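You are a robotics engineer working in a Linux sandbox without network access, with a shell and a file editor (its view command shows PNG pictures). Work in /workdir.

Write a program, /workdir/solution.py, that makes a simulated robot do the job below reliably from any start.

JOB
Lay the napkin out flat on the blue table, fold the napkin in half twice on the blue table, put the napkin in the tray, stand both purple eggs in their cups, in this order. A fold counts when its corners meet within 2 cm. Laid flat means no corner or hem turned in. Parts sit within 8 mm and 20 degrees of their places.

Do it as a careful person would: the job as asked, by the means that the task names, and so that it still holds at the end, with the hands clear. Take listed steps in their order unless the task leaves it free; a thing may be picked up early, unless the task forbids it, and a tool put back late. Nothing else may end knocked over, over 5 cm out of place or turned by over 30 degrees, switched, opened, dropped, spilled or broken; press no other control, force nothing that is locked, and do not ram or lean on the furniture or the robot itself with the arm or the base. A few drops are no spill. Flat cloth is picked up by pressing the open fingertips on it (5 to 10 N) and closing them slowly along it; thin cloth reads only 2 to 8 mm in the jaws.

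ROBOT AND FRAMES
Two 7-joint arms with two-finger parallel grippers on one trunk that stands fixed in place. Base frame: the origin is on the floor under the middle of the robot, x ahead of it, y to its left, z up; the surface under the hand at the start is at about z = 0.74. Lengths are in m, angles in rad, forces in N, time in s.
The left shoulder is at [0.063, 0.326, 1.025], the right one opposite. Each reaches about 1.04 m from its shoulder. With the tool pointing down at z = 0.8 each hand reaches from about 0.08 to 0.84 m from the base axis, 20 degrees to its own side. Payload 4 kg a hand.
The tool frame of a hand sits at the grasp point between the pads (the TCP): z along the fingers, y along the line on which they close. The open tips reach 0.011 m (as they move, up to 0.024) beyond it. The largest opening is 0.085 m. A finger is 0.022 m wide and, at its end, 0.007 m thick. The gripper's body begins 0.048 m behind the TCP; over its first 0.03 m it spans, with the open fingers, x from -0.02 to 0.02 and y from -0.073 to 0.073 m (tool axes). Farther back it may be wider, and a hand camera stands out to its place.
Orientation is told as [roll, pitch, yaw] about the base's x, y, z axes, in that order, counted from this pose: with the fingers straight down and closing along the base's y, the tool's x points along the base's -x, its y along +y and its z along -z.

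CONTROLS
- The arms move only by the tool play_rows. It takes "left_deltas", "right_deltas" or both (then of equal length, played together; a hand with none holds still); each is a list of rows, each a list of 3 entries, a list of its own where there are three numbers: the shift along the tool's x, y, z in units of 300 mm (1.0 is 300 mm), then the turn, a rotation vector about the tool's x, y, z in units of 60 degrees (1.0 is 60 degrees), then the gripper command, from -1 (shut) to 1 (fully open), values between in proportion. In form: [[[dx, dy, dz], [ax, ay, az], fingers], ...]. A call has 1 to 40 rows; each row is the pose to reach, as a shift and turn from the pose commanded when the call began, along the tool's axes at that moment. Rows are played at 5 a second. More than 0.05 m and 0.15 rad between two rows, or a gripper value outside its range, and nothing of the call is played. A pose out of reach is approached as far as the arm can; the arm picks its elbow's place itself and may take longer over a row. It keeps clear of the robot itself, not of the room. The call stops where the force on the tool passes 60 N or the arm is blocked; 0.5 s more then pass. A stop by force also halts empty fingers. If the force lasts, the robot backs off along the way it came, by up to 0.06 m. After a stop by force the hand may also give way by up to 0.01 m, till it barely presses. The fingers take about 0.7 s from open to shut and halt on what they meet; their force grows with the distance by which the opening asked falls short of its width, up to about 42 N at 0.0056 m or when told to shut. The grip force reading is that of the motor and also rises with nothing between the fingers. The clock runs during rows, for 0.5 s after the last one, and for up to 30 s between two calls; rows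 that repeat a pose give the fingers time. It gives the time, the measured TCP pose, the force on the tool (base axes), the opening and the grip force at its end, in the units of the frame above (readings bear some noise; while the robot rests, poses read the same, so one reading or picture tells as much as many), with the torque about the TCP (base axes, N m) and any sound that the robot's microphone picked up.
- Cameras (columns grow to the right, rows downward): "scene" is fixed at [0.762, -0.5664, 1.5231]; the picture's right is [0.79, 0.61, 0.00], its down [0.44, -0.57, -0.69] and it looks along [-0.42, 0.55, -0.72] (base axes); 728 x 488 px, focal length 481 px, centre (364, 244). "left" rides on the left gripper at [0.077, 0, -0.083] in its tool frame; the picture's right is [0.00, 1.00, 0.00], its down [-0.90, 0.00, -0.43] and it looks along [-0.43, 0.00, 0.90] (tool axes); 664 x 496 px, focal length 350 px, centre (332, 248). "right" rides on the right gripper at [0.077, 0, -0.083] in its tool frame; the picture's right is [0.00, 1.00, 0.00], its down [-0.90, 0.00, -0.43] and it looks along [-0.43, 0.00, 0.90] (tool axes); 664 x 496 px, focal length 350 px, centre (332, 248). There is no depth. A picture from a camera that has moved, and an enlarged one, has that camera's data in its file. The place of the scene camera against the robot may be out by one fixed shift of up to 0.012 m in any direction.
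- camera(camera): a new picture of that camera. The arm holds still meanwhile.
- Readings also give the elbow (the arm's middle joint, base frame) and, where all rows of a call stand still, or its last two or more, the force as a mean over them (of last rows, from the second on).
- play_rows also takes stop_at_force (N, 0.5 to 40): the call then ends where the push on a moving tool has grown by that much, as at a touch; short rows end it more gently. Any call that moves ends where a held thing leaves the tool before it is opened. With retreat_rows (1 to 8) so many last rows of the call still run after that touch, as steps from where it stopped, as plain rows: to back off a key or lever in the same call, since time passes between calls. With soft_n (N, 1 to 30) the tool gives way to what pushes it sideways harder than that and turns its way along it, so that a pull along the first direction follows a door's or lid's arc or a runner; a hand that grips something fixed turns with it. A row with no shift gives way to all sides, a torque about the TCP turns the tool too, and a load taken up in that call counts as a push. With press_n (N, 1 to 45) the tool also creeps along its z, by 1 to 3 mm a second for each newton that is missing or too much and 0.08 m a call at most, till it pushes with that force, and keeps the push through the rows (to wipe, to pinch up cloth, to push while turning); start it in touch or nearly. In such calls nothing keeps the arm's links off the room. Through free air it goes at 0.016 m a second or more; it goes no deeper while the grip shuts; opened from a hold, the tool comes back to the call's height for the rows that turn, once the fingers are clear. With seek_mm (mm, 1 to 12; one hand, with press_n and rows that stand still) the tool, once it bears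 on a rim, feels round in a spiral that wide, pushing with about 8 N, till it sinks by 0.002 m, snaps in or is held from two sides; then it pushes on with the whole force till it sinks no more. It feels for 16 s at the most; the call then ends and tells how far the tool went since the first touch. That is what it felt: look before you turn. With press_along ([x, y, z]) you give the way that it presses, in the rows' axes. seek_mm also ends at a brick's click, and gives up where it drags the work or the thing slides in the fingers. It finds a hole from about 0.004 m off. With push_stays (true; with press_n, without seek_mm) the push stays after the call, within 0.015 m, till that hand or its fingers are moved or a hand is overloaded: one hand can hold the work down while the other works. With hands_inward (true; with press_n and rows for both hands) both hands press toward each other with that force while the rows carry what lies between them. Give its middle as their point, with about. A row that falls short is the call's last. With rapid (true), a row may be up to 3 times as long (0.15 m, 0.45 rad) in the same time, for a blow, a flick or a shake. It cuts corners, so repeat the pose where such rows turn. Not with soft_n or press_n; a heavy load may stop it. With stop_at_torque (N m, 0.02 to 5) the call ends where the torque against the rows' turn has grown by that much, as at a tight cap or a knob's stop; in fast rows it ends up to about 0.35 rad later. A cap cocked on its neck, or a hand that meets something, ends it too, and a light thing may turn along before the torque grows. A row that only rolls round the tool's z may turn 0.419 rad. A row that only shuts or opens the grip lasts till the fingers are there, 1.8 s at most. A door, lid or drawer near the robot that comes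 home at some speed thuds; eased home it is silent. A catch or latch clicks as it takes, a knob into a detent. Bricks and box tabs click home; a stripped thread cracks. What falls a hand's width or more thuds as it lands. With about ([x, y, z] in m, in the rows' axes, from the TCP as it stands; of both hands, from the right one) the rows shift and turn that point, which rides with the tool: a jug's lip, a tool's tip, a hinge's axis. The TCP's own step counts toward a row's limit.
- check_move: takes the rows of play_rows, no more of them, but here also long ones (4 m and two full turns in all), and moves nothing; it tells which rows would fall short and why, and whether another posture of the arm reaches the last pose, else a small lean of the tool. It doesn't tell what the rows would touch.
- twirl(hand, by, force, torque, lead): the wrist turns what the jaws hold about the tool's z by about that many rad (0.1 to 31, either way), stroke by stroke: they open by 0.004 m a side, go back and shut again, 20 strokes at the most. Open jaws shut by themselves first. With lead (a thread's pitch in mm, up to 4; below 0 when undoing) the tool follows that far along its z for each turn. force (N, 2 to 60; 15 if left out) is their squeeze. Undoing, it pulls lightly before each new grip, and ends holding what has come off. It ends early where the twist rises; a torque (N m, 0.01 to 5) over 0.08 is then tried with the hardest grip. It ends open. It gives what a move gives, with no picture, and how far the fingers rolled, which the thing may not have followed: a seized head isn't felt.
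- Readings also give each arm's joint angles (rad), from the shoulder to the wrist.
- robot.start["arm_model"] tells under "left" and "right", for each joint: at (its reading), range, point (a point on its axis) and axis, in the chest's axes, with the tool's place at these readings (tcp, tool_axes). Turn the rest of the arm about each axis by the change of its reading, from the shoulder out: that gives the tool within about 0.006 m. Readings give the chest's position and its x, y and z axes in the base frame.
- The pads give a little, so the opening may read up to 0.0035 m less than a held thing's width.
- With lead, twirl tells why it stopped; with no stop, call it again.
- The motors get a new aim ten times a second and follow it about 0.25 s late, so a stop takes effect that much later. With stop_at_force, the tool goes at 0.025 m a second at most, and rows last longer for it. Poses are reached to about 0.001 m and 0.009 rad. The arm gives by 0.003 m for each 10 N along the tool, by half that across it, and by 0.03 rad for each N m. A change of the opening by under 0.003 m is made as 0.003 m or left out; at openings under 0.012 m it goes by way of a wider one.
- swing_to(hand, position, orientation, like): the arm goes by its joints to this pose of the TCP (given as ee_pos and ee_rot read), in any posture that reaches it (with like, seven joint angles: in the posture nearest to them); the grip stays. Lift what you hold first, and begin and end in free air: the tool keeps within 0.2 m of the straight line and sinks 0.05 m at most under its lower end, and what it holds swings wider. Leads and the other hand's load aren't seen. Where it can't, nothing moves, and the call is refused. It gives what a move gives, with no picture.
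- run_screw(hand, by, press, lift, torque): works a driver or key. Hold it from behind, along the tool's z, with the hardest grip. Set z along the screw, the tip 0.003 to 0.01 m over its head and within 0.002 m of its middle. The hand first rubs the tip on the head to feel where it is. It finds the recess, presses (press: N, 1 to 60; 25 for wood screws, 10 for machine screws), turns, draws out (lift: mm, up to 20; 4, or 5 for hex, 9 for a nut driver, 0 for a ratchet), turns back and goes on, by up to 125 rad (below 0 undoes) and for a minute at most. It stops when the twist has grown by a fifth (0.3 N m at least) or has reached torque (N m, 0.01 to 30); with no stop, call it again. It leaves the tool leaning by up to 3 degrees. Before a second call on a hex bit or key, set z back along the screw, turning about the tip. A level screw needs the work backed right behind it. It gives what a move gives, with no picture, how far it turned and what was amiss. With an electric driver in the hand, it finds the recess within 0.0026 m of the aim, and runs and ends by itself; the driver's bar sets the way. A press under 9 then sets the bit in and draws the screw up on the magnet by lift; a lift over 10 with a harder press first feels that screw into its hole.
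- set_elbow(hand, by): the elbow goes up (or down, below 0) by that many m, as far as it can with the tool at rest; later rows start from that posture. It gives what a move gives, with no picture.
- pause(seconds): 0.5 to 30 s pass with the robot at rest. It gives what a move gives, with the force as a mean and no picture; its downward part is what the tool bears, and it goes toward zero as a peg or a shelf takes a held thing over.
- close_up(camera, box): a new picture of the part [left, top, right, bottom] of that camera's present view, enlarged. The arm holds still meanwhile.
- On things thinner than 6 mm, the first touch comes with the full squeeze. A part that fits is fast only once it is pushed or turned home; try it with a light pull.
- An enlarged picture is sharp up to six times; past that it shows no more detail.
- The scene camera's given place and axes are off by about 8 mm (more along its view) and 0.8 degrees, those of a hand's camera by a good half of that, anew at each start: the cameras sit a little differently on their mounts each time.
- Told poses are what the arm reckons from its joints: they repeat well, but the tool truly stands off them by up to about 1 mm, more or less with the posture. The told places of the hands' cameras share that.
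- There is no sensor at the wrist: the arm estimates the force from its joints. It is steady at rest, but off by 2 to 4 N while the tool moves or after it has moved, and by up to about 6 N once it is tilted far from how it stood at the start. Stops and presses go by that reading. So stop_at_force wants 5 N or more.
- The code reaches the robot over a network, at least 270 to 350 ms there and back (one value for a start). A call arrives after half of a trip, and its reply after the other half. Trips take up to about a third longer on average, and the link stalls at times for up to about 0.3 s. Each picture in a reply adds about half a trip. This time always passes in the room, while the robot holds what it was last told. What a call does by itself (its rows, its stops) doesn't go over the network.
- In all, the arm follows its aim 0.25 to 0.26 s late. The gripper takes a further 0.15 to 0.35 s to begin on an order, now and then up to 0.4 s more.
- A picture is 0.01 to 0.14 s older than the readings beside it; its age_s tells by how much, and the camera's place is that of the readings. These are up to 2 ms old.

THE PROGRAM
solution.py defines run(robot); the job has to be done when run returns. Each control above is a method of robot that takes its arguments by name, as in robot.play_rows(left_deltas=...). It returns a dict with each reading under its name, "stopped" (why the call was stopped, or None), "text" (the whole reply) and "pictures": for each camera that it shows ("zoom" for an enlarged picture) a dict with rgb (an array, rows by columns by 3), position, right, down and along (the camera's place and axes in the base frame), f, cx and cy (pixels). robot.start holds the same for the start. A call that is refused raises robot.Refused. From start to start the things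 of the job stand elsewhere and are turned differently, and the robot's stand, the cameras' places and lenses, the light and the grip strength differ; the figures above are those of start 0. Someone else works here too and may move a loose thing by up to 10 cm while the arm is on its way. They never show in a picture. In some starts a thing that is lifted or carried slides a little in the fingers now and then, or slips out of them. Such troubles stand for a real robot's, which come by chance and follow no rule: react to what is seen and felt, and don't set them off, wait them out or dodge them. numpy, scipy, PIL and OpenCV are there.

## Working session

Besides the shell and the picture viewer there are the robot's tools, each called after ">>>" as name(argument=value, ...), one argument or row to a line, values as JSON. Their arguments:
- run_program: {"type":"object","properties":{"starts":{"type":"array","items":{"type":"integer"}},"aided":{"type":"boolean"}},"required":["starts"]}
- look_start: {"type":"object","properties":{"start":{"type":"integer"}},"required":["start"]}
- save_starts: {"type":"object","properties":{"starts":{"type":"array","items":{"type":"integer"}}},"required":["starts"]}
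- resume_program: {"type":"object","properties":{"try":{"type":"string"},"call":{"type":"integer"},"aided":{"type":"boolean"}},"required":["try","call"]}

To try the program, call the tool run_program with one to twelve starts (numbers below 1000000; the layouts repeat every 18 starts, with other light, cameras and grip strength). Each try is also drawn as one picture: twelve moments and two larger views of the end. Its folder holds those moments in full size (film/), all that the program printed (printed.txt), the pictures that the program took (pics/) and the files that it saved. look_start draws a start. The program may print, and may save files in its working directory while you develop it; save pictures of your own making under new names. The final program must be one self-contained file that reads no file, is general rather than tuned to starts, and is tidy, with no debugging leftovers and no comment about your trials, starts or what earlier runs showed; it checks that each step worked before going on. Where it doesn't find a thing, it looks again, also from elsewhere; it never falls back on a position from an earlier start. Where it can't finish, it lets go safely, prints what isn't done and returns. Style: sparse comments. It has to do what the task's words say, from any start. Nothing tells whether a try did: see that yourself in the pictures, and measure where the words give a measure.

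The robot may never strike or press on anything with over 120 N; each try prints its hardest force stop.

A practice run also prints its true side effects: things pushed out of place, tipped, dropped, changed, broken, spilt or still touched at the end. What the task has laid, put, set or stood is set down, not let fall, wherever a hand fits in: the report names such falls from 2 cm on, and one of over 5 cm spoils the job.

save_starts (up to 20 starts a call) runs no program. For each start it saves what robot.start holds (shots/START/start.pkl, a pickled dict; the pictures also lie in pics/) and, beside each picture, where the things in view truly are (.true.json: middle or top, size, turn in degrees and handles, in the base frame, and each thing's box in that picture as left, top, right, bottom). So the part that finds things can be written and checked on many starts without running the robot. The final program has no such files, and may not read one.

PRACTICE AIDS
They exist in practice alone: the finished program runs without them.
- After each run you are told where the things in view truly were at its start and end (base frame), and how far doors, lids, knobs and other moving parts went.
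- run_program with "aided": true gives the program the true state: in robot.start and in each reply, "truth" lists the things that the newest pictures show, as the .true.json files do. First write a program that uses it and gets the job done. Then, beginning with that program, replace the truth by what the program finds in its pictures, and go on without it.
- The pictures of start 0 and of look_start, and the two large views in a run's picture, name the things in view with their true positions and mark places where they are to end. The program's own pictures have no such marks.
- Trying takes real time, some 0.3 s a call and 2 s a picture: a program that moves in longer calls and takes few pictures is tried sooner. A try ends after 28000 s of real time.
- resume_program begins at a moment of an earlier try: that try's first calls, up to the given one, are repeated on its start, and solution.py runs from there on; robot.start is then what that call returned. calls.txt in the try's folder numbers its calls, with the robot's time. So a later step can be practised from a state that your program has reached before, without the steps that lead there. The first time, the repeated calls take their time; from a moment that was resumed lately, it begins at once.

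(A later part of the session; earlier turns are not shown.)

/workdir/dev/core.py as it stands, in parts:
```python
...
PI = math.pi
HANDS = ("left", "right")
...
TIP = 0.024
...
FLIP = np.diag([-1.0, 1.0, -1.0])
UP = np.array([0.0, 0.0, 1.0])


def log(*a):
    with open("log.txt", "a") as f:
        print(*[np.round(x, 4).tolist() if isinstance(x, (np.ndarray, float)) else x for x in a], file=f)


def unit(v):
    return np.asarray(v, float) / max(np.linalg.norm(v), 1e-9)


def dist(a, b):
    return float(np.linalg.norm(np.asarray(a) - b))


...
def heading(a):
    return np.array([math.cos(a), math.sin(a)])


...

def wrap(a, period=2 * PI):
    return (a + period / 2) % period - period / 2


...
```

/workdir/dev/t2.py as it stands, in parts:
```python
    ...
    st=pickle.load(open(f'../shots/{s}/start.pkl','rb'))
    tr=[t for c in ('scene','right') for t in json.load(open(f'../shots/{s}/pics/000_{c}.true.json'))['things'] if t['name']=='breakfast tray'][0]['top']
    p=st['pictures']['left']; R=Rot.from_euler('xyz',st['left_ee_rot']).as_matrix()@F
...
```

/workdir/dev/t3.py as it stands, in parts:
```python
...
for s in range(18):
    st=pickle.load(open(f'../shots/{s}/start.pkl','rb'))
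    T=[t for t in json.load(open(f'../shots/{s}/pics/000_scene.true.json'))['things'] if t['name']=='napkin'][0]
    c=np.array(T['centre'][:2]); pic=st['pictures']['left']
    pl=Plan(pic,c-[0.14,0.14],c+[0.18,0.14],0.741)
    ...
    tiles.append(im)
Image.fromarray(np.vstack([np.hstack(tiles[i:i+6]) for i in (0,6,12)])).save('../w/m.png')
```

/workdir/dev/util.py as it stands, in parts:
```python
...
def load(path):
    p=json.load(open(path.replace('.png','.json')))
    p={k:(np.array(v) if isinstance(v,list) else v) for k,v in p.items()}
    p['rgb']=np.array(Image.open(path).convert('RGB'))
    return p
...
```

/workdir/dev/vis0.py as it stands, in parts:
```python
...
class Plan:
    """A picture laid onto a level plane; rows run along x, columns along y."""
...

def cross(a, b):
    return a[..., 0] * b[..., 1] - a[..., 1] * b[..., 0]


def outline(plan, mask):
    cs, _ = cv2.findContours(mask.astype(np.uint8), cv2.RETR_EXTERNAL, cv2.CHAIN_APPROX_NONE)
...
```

View /workdir/w/m.png

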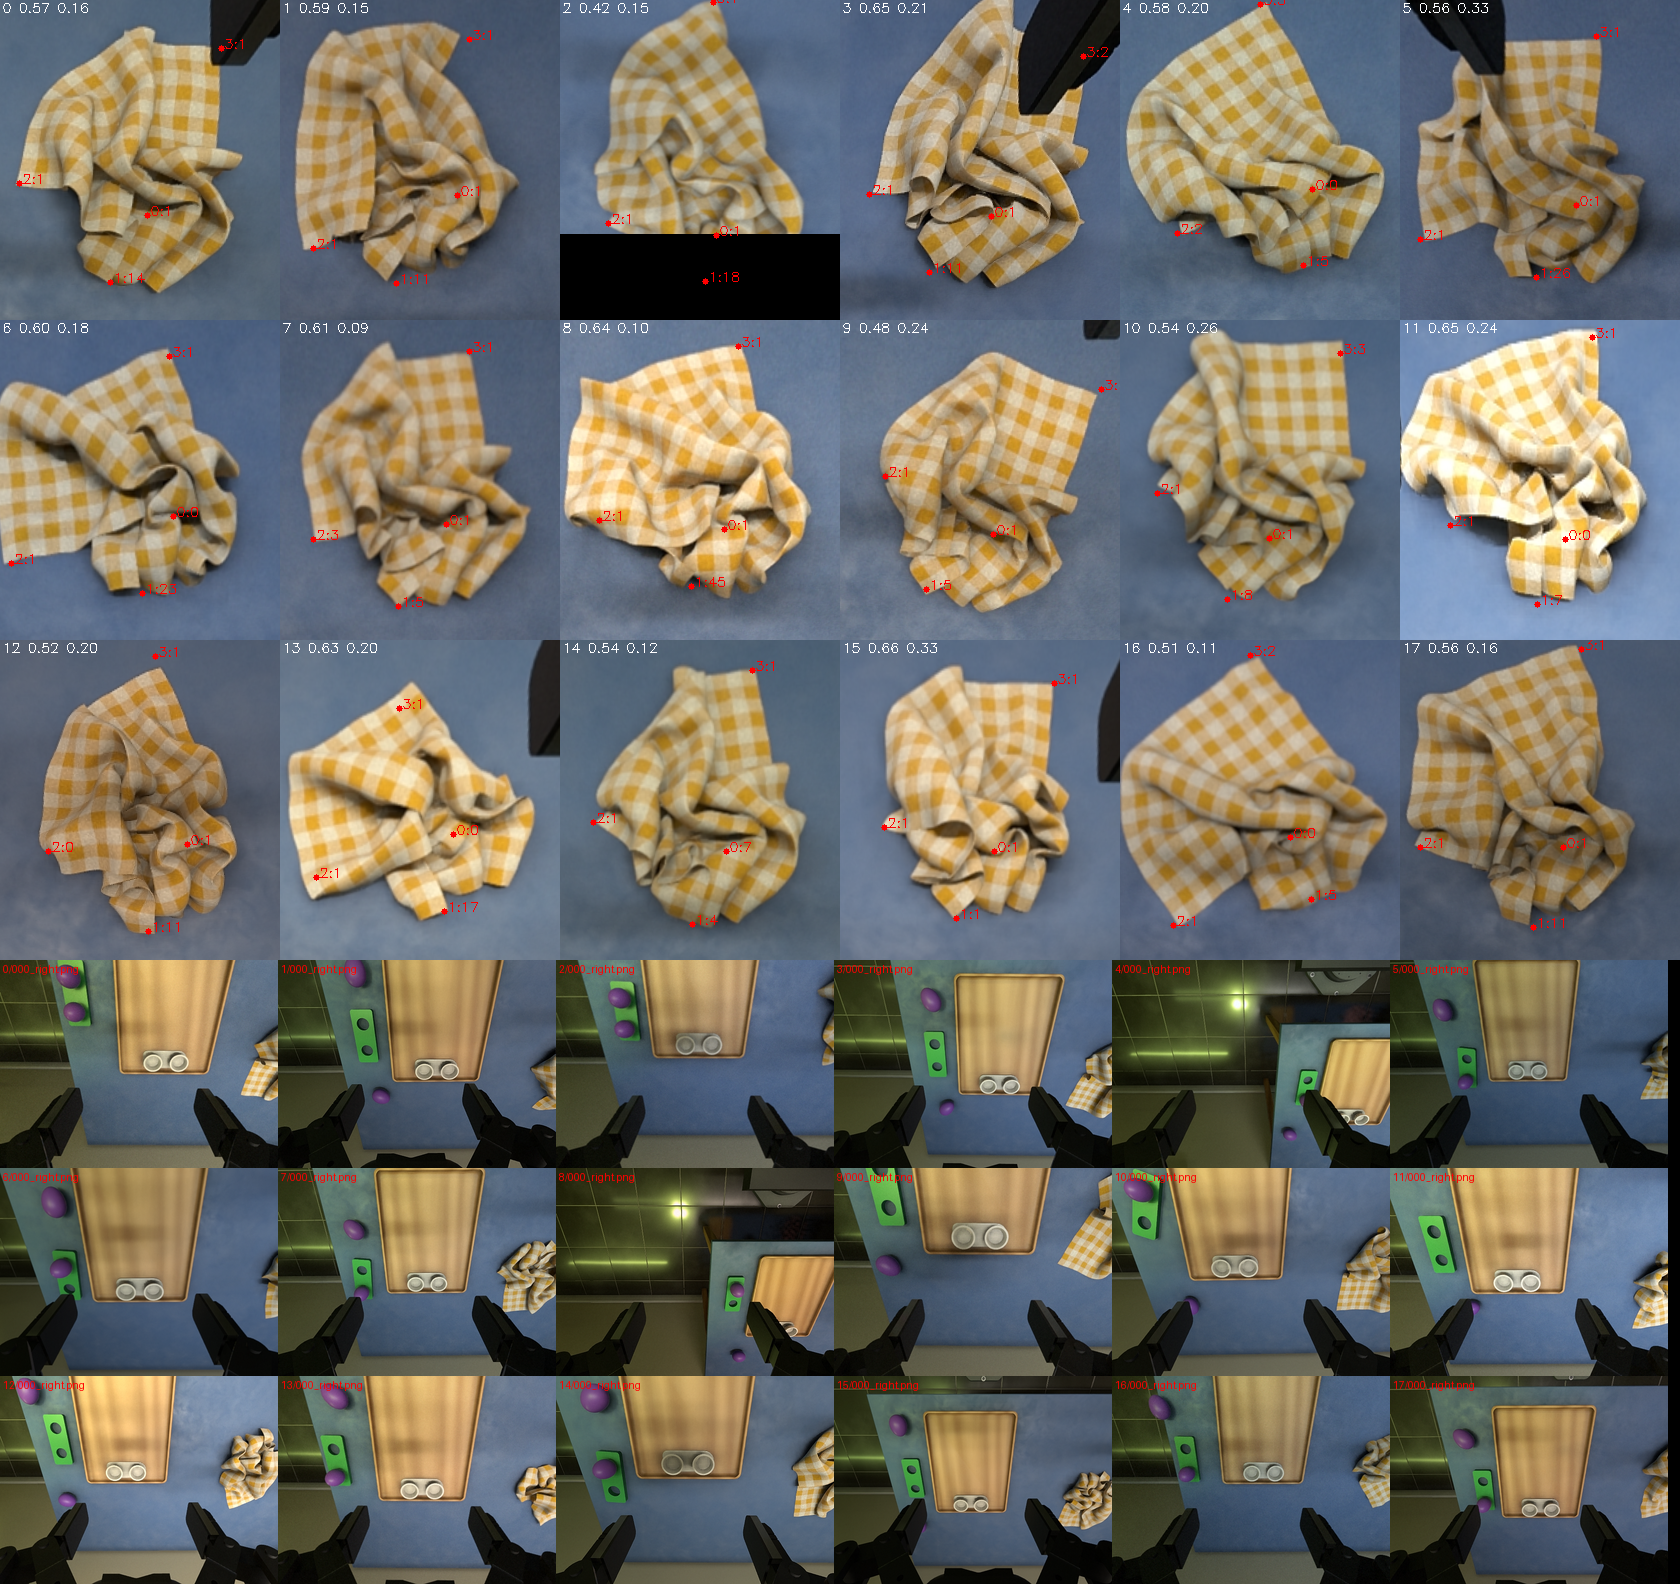

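```bash
cd /workdir/dev; cat > t4.py <<'E'
import math, pickle, json, sys
import numpy as np, cv2
from scipy import ndimage
from PIL import Image
exec(open('vis0.py').read())
tiles=[]
for s in (0,1,2,3,5,6,9,10,11,12,14,15):
    st=pickle.load(open(f'../shots/{s}/start.pkl','rb'))
    T=[t for c in ('scene','right') for t in json.load(open(f'../shots/{s}/pics/000_{c}.true.json'))['things'] if t['name']=='double egg cup'][0]
    c=np.array(T['centre'][:2]); pic=st['pictures']['right']
    pl=Plan(pic,c-[0.05,0.08],c+[0.05,0.08],0.775,0.0005)
    im=np.ascontiguousarray(pl.rgb[:200,:320][::-1,::-1])
    cv2.putText(im,f"{s} {T['yaw']}",(2,12),0,0.45,(255,0,0),1)
    tiles.append(im)
Image.fromarray(np.vstack([np.hstack(tiles[i:i+4]) for i in (0,4,8)])).save('../w/m.png')
E
python t4.py; python - <<'E'
import json
for s in range(18):
    seen={}
    for c in ('scene','right','left'):
        for t in json.load(open(f'/workdir/shots/{s}/pics/000_{c}.true.json'))['things']:
            if t['name'] in('purple egg','drying stand','blue table','breakfast tray'): seen[t['name']+str(t.get('centre',t.get('top')))]=t
    tr=[t for t in seen.values() if t['name']=='breakfast tray'][0]
    print(s,tr['top'][:2],tr['yaw'],[(t['name'][:1],*[round((t['centre'][i]-tr['top'][i])*1000) for i in (0,1)],t['tilt'],round(t['yaw'])) for t in seen.values() if 'centre' in t],[round(t['top'][1]-0.738-tr['top'][1],3) for t in seen.values() if t['name']=='blue table'])
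E
```

```text
0 [0.452, -0.18] -90.0 [('p', -70, -215, 0, 90), ('p', -2, -215, 0, 90), ('d', -36, -215, 0, 180)] [-0.26]
1 [0.452, -0.23] -90.0 [('p', -106, -180, 90, 173), ('p', 214, -162, 90, 59), ('d', 35, -185, 0, -180)] [-0.26]
2 [0.402, -0.23] -90.0 [('p', 15, -177, 0, 88), ('p', 82, -180, 0, 88), ('d', 49, -178, 0, 178)] [-0.26]
3 [0.552, -0.13] -90.0 [('p', -110, -180, 90, -150), ('p', 218, -166, 90, 133), ('d', 35, -185, 0, -180)] [-0.26]
4 [0.502, -0.23] -90.0 [('p', 213, -208, 90, 69), ('p', 40, -175, 0, 88), ('d', 6, -174, 0, 178)] [-0.26]
5 [0.452, -0.13] -90.0 [('p', -52, -217, 90, -173), ('p', 155, -192, 0, 83), ('d', 121, -188, 0, 173)] [-0.26]
6 [0.502, -0.23] -90.0 [('p', 58, -178, 0, 86), ('p', -76, -166, 90, 177), ('d', 92, -180, 0, 176)] [-0.26]
7 [0.502, -0.23] -90.0 [('p', -32, -191, 90, -141), ('p', 154, -198, 0, 85), ('d', 120, -195, 0, 175)] [-0.26]
8 [0.502, -0.28] -90.0 [('p', -59, -187, 0, 90), ('p', 276, -135, 90, 90), ('d', -25, -187, 0, -180)] [-0.26]
9 [0.402, -0.08] -90.0 [('p', -138, -197, 90, 26), ('p', 193, -212, 90, 42), ('d', 35, -185, 0, -180)] [-0.26]
10 [0.402, -0.13] -90.0 [('p', -49, -180, 0, 70), ('p', 248, -138, 90, 25), ('d', -17, -192, 0, 160)] [-0.26]
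11 [0.502, -0.18] -90.0 [('p', 212, -136, 90, 108), ('p', -148, -181, 90, -4), ('d', 35, -185, 0, -180)] []
12 [0.402, -0.18] -90.0 [('p', 225, -197, 90, 65), ('p', -82, -226, 90, -14), ('d', 35, -185, 0, -180)] [-0.26]
13 [0.502, -0.18] -90.0 [('p', -100, -191, 90, -127), ('p', 84, -226, 0, 89), ('d', 50, -225, 0, 179)] [-0.26]
14 [0.402, -0.23] -90.0 [('p', 134, -185, 0, 86), ('p', -4, -176, 90, -51), ('d', 168, -188, 0, 176)] [-0.26]
15 [0.552, -0.08] -90.0 [('p', -129, -193, 90, 0), ('p', 225, -191, 90, 17), ('d', 35, -185, 0, -180)] [-0.26]
16 [0.402, -0.28] -90.0 [('p', -47, -260, 90, -165), ('p', 125, -221, 0, 89), ('d', 91, -220, 0, 179)] [-0.26]
17 [0.552, -0.23] -90.0 [('p', -89, -201, 90, -137), ('p', 102, -172, 0, 89), ('d', 68, -172, 0, 179)] [-0.26]
```

View /workdir/w/m.png

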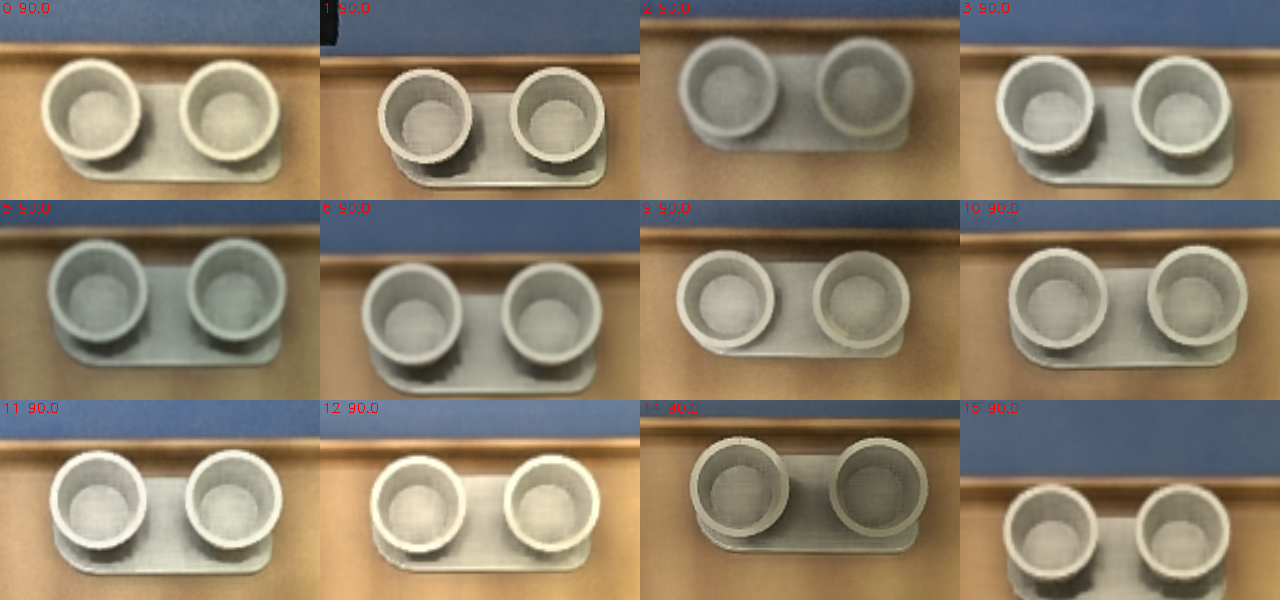

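```bash
cd /workdir; cat runs/*/log.txt 2>/dev/null | grep '   !' | sed -E 's/^ +! [0-9.]+ //; s/[-0-9.]+/#/g' | cut -c1-190 | sort | uniq -c | sort -rn | head -24; df -h /workdir | tail -1; du -sh runs
```

```text
     18 stops so far: #
     10 left hand out of reach, approached as far as the arm can: row # (row #: joint # at its end (# is at the shoulder); short by # m and # rad)
      7 stopped in row # (right hand): the held thing left the tool; the commanded pose is now the measured one
      6 stopped in row # (left hand): the held thing left the tool; the commanded pose is now the measured one
      3 left hand out of reach, approached as far as the arm can: row # (row #: the arm would meet the other arm; short by # m and # rad)
      2 right hand out of reach, approached as far as the arm can: row # (row #: the arm would meet the other arm; short by # m and # rad)
      2 right hand out of reach, approached as far as the arm can: row # (row #: joint #, # at its end (# is at the shoulder); short by # m and # rad)
      1 stopped in row # (left hand): the force on the tool passed its limit at # N (the readings are from after the stop); the commanded pose is now the measured one
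      1 stopped in row # (left hand): the arm was blocked; the commanded pose is now the measured one
/dev/vda        252G  1.9G   80G   3% /
436M	runs
```

```bash
cd /workdir/dev; cat > vis.py <<'E'


def project(pic, pts):
    d = np.asarray(pts, float) - pic["position"]
    w = np.maximum(d @ pic["along"], 1e-6)
    return np.stack([d @ pic["right"] / w * pic["f"] + pic["cx"] - 0.5,
                     d @ pic["down"] / w * pic["f"] + pic["cy"] - 0.5], -1)


def onto(pic, uv, z):
    u, v = (np.asarray(uv, float) + 0.5 - [pic["cx"], pic["cy"]]).T / pic["f"]
    ray = np.multiply.outer(u, pic["right"]) + np.multiply.outer(v, pic["down"]) + pic["along"]
    return pic["position"][:2] + ray[..., :2] * (z - pic["position"][2]) / ray[..., 2:]


def corrected(pic, mount):
    told = np.stack([pic["right"], pic["down"], pic["along"]], 1)
    right, down, along = (told @ Rot.from_rotvec(mount[:3]).as_matrix()).T
    return dict(pic, position=pic["position"] + told @ mount[3:], right=right, down=down, along=along)


class Plan:
    """A hand camera's picture laid onto a level plane; rows run along x, columns along y."""

    def __init__(self, pic, lo, hi, z, res=0.001):
        self.lo, self.res = np.array(lo, float), res
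        self.grid = np.stack(np.meshgrid(np.arange(lo[0], hi[0], res), np.arange(lo[1], hi[1], res), indexing="ij"), -1)
        u, v = project(pic, np.insert(self.grid, 2, z, -1)).astype(np.float32).transpose(2, 0, 1)
        self.rgb = cv2.remap(pic["rgb"], u, v, cv2.INTER_LINEAR).astype(np.float32)
        rows, cols = pic["rgb"].shape[:2]
        fingers = np.interp(abs(u - pic["cx"]) / pic["f"], *FINGERS) if pic.get("open", True) else 0.05
        self.seen = (u > 0) & (v > 0) & (u < cols - 1) & (v < rows - 1) & ((v - pic["cy"]) / pic["f"] < fingers)
        r, _, b = cv2.GaussianBlur(self.rgb, (0, 0), 0.7).transpose(2, 0, 1)
        self.warm = (r - b) / (r + b + 8)

    def xy(self, rc):
        return self.lo + np.asarray(rc, float) * self.res

    def at(self, img, xy):
        rc = ((np.asarray(xy) - self.lo) / self.res).astype(np.float32).reshape(1, -1, 2)
        return cv2.remap(img.astype(np.float32), rc[..., 1], rc[..., 0], cv2.INTER_LINEAR).reshape(np.shape(xy)[:-1])

    def disc(self, across):
        n = int(across / self.res) | 1
        return cv2.getStructuringElement(cv2.MORPH_ELLIPSE, (n, n))

    def opened(self, mask, across):
        return cv2.morphologyEx(mask.astype(np.uint8), cv2.MORPH_OPEN, self.disc(across)) > 0

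    def blobs(self, mask, least):
        n, labels, stats, _ = cv2.connectedComponentsWithStats(mask.astype(np.uint8))
        return [labels == i for i in sorted(range(1, n), key=lambda i: -stats[i, 4]) if stats[i, 4] * self.res ** 2 > least]


def find_tray(pic):
    """Middle of the tray and the direction of its long side."""
    plan = Plan(pic, (0.1, -0.6), (0.9, 0.3), RIM, 0.002)
    wood = plan.seen & (plan.warm > 0.15) & (plan.rgb[..., 0] > plan.rgb[..., 1])
    for blob in plan.blobs(plan.opened(wood, 0.03), 0.04):
        box = cv2.boxPoints(cv2.minAreaRect(plan.grid[blob].astype(np.float32))).astype(float)
        short, long = sorted((box[1] - box[0], box[2] - box[1]), key=np.linalg.norm)
        if dist([np.linalg.norm(long), np.linalg.norm(short)], TRAY) < 0.03:
            return box.mean(0), unit(long) * np.sign(long[0])
    return None


def find_cups(pic, near, within):
    """Middles of the two cups' rims, the left one first."""
    plan = Plan(pic, near - within - 0.07, near + within + 0.07, CUP_TOP)
    blue = np.log(cv2.GaussianBlur(plan.rgb[..., 2], (0, 0), 0.8) + 10)
    ways = np.array([heading(a) for a in np.arange(32) * PI / 16])

    def ring(way, r):
        return np.roll(blue, tuple(np.rint(-way * r / plan.res).astype(int)), (0, 1))

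    score = sum(np.clip(ring(w, CUP_R) - np.maximum(ring(w, CUP_R - 0.004), ring(w, CUP_R + 0.004)), -0.05, 0.1) for w in ways) / 32
    score[cv2.erode(plan.seen.astype(np.uint8), plan.disc(0.056), borderValue=0) == 0] = 0
    peaks = np.argwhere((score == ndimage.maximum_filter(score, 15)) & (score > 0.015))
    pairs = [(p, q) for p in peaks for q in peaks if p[1] > q[1] and abs(dist(p, q) * plan.res - CUP_GAP) < 0.006]
    if not pairs:
        return None
    cups = plan.xy(max(pairs, key=lambda pq: min(score[tuple(pq[0])], score[tuple(pq[1])])))
    radii = CUP_R + np.arange(-0.003, 0.003, 0.0001)
    for k in (0, 1):
        ridge = sum(w * plan.at(blue, cups[k] + ways[:, None] * (radii + d)[:, None]) for w, d in ((2, 0), (-1, 0.003), (-1, -0.003)))
        rim = cups[k] + ways * radii[ridge.argmax(1), None]
        cups[k] = optimize.least_squares(lambda c: np.linalg.norm(rim - c[:2], axis=1) - c[2], [*cups[k], CUP_R],
                                         loss="soft_l1", f_scale=0.0003).x[:2]
    return cups


def calibrate(views):
    """Mount errors of the hand cameras from views (hand, picture, the cups in it); also the cups and the misfit."""
    pixels = [project(pic, np.insert(cups, 2, CUP_TOP, 1)) for _, pic, cups in views]

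    def misfit(x):
        mount, cups = dict(zip(HANDS, x[:12].reshape(2, 6))), x[12:].reshape(2, 2)
        off = [onto(corrected(pic, mount[h]), uv, CUP_TOP) - cups for (h, pic, _), uv in zip(views, pixels)]
        return np.concatenate([np.ravel([(d.mean(0) / 0.001, (d[0] - d[1]) / 0.0004) for d in off]),
                               x[:12] / np.tile([0.015] * 3 + [0.008] * 3, 2)])

    fit = optimize.least_squares(misfit, np.r_[np.zeros(12), views[-1][2].ravel()], loss="soft_l1", x_scale=0.01)
    return dict(zip(HANDS, fit.x[:12].reshape(2, 6))), fit.x[12:].reshape(2, 2), abs(fit.fun[:-12]).max()


def fit_line(pts):
    middle = pts.mean(0)
    _, s, axes = np.linalg.svd(pts - middle, full_matrices=False)
    return middle, axes[0], s[1] / math.sqrt(len(pts))


Corner = namedtuple("Corner", "p a b kind match")


class Cloth:
    """The napkin's outline in a plan, anticlockwise, a point to the millimetre."""

    def __init__(self, plan, mask, known):
        self.plan, self.mask = plan, mask
        self.area = mask.sum() * plan.res ** 2
        self.middle = plan.grid[mask].mean(0)
        line = max(cv2.findContours(mask.astype(np.uint8), cv2.RETR_EXTERNAL, cv2.CHAIN_APPROX_NONE)[0], key=len)
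        line = ndimage.gaussian_filter1d(plan.xy(line[:, 0, ::-1]), 1.0, axis=0, mode="wrap")
        line = np.vstack([line, line[:1]])
        run = np.r_[0, np.cumsum(np.linalg.norm(np.diff(line, axis=0), axis=1))]
        line = np.stack([np.interp(np.arange(0, run[-1], 0.001), run, k) for k in line.T], -1)
        self.line = line if cross(line, np.roll(line, -1, 0)).sum() > 0 else line[::-1]
        self.true = plan.at(cv2.erode(known.astype(np.uint8), plan.disc(0.008), borderValue=0), self.line) > 0.99
        self.whole = self.true.mean() > 0.995

    def weave(self, p, a, b, n):
        """How well n by n checks start at this corner, and how many of its two hem stripes are yellow."""
        g = (np.arange(3 * n) + 0.5) / 3
        best = (-1, 0)
        for scale in (0.92, 1.0, 1.1):
            v = self.plan.at(self.plan.warm, p + scale * CHECK * (g[:, None, None] * a + g[:, None] * b))
            for i, j in ((0, 0), (0, 1), (1, 0), (1, 1)):
                model = np.array([0, 0.33, 1])[((g.astype(int) + i) % 2)[:, None] + (g.astype(int) + j) % 2]
                best = max(best, (float(unit((v - v.mean()).ravel()) @ unit((model - model.mean()).ravel())), i + j))
        return best

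    def points(self):
        """The outline's pointed places, the likeliest true corners first."""
        c, n = self.line, len(self.line)
        a, b = np.roll(c, -14, 0) - c, np.roll(c, 14, 0) - c
        turn = np.arctan2(cross(a, b), (a * b).sum(1)) % (2 * PI)
        found = []
        for i in np.flatnonzero((turn == ndimage.minimum_filter1d(turn, 21, mode="wrap")) & (turn < 2.3)):
            sides = [(i + s * np.arange(3, 26)) % n for s in (1, -1)]
            (m, a, bend_a), (k, b, bend_b) = (fit_line(c[s]) for s in sides)
            a, b = a * np.sign(a @ (m - c[i])), b * np.sign(b @ (k - c[i]))
            if cross(a, b) > 0.5 and self.true[sides].all():
                p = m + a * cross(k - m, b) / cross(a, b)
                (small, kind), (large, same) = self.weave(p, a, b, 2), self.weave(p, a, b, 3)
                self.raw = getattr(self, "raw", []) + [(p, kind, small, large * (kind == same), a @ b, max(bend_a, bend_b), dist(p, c[i]))]  #D
                faults = 0.6 * max(abs(a @ b) - 0.2, 0) + 200 * max(bend_a, bend_b, 0.0006) - 0.12 + 60 * max(dist(p, c[i]) - 0.003, 0)
                found.append(Corner(p, a, b, kind, 0.7 * small + 0.3 * large * (kind == same) - faults))
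        return sorted(found, key=lambda k: -k.match)


def find_cloth(plan, known, near=None):
    """The checked cloth among the warm-coloured patches of the known part of the plan."""
    known = known & plan.seen
    if known.mean() < 0.1:
        return None
    table = np.percentile(plan.warm[known], 10)
    checks = abs(plan.warm - cv2.blur(plan.warm, plan.disc(0.03).shape)) > 0.08
    yellow = (plan.rgb[..., 1] > 1.4 * plan.rgb[..., 2]) & (plan.rgb[..., 0] > plan.rgb[..., 1])
    blobs = plan.blobs(plan.opened(known & (plan.warm > table + 0.17), 0.003), 0.001)
    blobs = [b for b in blobs if checks[b].mean() > 0.2 and yellow[b].mean() > 0.08]
    if near is not None:
        blobs.sort(key=lambda b: np.linalg.norm(plan.grid[b] - near, axis=1).min())
    return Cloth(plan, ndimage.binary_fill_holes(blobs[0]), known) if blobs else None
E
python - <<'E'
import re
s=open('core.py').read()
s=s.replace('''UP = np.array([0.0, 0.0, 1.0])
''','''UP = np.array([0.0, 0.0, 1.0])
EYE = np.array([0.077, 0.0, -0.083 - TIP])
GAZE = np.array([-0.18, 0.0, 0.984])
FINGERS = [0.24, 0.27, 0.47, 0.95], [0.5, 0.09, 0.09, 0.4]
SIDE = 0.354
CHECK = SIDE / 24
TRAY = (0.33, 0.25)
RIM = 0.76
CUP_TOP, CUP_R, CUP_GAP = 0.775, 0.0225, 0.068
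''').replace('''def wrap(''','''def cross(a, b):
    return a[..., 0] * b[..., 1] - a[..., 1] * b[..., 0]


def wrap(''')
open('core.py','w').write(s)
E
cat > t5.py <<'E'
import pickle, json, time, os
os.chdir('/workdir/dev')
exec(open('core.py').read()); exec(open('vis.py').read())
for s in range(18):
    st=pickle.load(open(f'../shots/{s}/start.pkl','rb'))
    th=[t for c in ('scene','right') for t in json.load(open(f'../shots/{s}/pics/000_{c}.true.json'))['things']]
    tr=np.array([t for t in th if t['name']=='breakfast tray'][0]['top'][:2])
    pic=st['pictures']['right']; t0=time.time()
    c=find_cups(pic,tr+[0.1,0.02],0.08); t1=time.time(); t=find_tray(pic)
    lp=st['pictures']['left']; pl=Plan(lp,(tr[0]-0.195,tr[1]+0.13),(tr[0]+0.44,tr[1]+0.72),0.741); C=find_cloth(pl,pl.seen)
    print(s,None if c is None else (np.round((c.mean(0)-tr-[0.123,0])*1000),round(dist(*c)*1000,1)),round(t1-t0,2),t and (np.round((t[0]-tr)*1000),np.round(t[1],2)),C and (round(C.area,3),C.whole,[(k.kind,round(k.match,2)) for k in C.points()[:4]]), round(float(np.percentile(pl.warm[pl.seen],10)),2))
E
python t5.py
```

```text
0 (array([-5., -0.]), 68.9) 0.06 None (np.float64(0.036), np.False_, [(0, 0.93), (2, np.float64(0.17)), (0, np.float64(0.05)), (0, np.float64(-0.43))]) -0.18
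1 (array([-8., -6.]), 66.0) 0.05 None (np.float64(0.041), np.False_, [(1, np.float64(0.79)), (0, 0.75), (0, 0.74), (1, 0.69)]) -0.19
2 (array([6., 2.]), 68.1) 0.05 None (np.float64(0.034), np.False_, [(0, 0.27)]) -0.24
3 None 0.04 (array([-4.,  3.]), array([1., 0.])) (np.float64(0.027), np.False_, [(0, 0.88), (1, np.float64(0.12)), (1, np.float64(0.02)), (1, np.float64(-0.03))]) -0.22
4 None 0.04 None (np.float64(0.043), np.True_, [(1, 0.89), (2, np.float64(0.33)), (0, np.float64(-0.08)), (1, np.float64(-0.17))]) -0.23
5 (array([ 5., -4.]), 69.3) 0.04 (array([ 6., -5.]), array([1., 0.])) (np.float64(0.035), np.False_, [(1, 0.84), (0, 0.81), (0, 0.59), (1, 0.45)]) -0.23
6 (array([-7., -1.]), 69.6) 0.04 None (np.float64(0.044), np.False_, [(0, 0.9), (1, 0.83), (0, np.float64(0.41)), (2, np.float64(0.27))]) -0.24
7 (array([-3.,  0.]), 68.6) 0.04 (array([-4., -2.]), array([1.  , 0.01])) (np.float64(0.041), np.False_, [(0, 0.9), (1, 0.84), (0, np.float64(0.5)), (1, np.float64(0.43))]) -0.19
8 None 0.03 None (np.float64(0.043), np.False_, [(1, 0.87), (1, np.float64(0.46)), (1, np.float64(0.21)), (0, np.float64(0.04))]) -0.17
9 (array([0., 3.]), 67.9) 0.04 None (np.float64(0.039), np.True_, [(1, 0.92), (1, np.float64(0.26)), (1, np.float64(0.03)), (1, np.float64(-0.25))]) -0.17
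10 (array([ 1., -4.]), 69.6) 0.04 None (np.float64(0.042), np.True_, [(1, 0.89), (1, np.float64(0.65)), (0, np.float64(0.58)), (0, np.float64(0.56))]) -0.22
11 (array([ 0., -3.]), 67.7) 0.03 None (np.float64(0.041), np.False_, [(1, 0.77), (2, np.float64(0.65)), (1, np.float64(0.41)), (0, np.float64(0.27))]) -0.22
12 (array([-2., -3.]), 66.7) 0.03 None (np.float64(0.035), np.True_, [(1, 0.88), (0, np.float64(0.85)), (0, np.float64(0.35)), (0, np.float64(0.05))]) -0.14
13 (array([2., 2.]), 67.0) 0.04 None (np.float64(0.037), np.False_, [(1, 0.65), (1, 0.6), (1, np.float64(0.52)), (0, np.float64(0.47))]) -0.16
14 (array([ 6., -5.]), 69.4) 0.04 None (np.float64(0.037), np.True_, [(1, 0.89), (0, np.float64(0.5)), (0, np.float64(0.27)), (1, np.float64(0.05))]) -0.18
15 (array([-16.,   1.]), 66.0) 0.04 (array([-14.,   1.]), array([1., 0.])) (np.float64(0.035), np.False_, [(1, 0.87), (1, 0.75), (1, 0.69), (0, np.float64(0.48))]) -0.18
16 (array([ 1., -4.]), 67.3) 0.04 None (np.float64(0.046), np.True_, [(0, 0.95), (1, 0.81), (1, np.float64(0.39)), (2, np.float64(0.32))]) -0.22
17 (array([-3.,  3.]), 66.9) 0.04 (array([-3.,  2.]), array([1., 0.])) (np.float64(0.043), np.False_, [(1, 0.88), (0, np.float64(0.63)), (1, np.float64(0.34)), (2, np.float64(0.25))]) -0.2
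```

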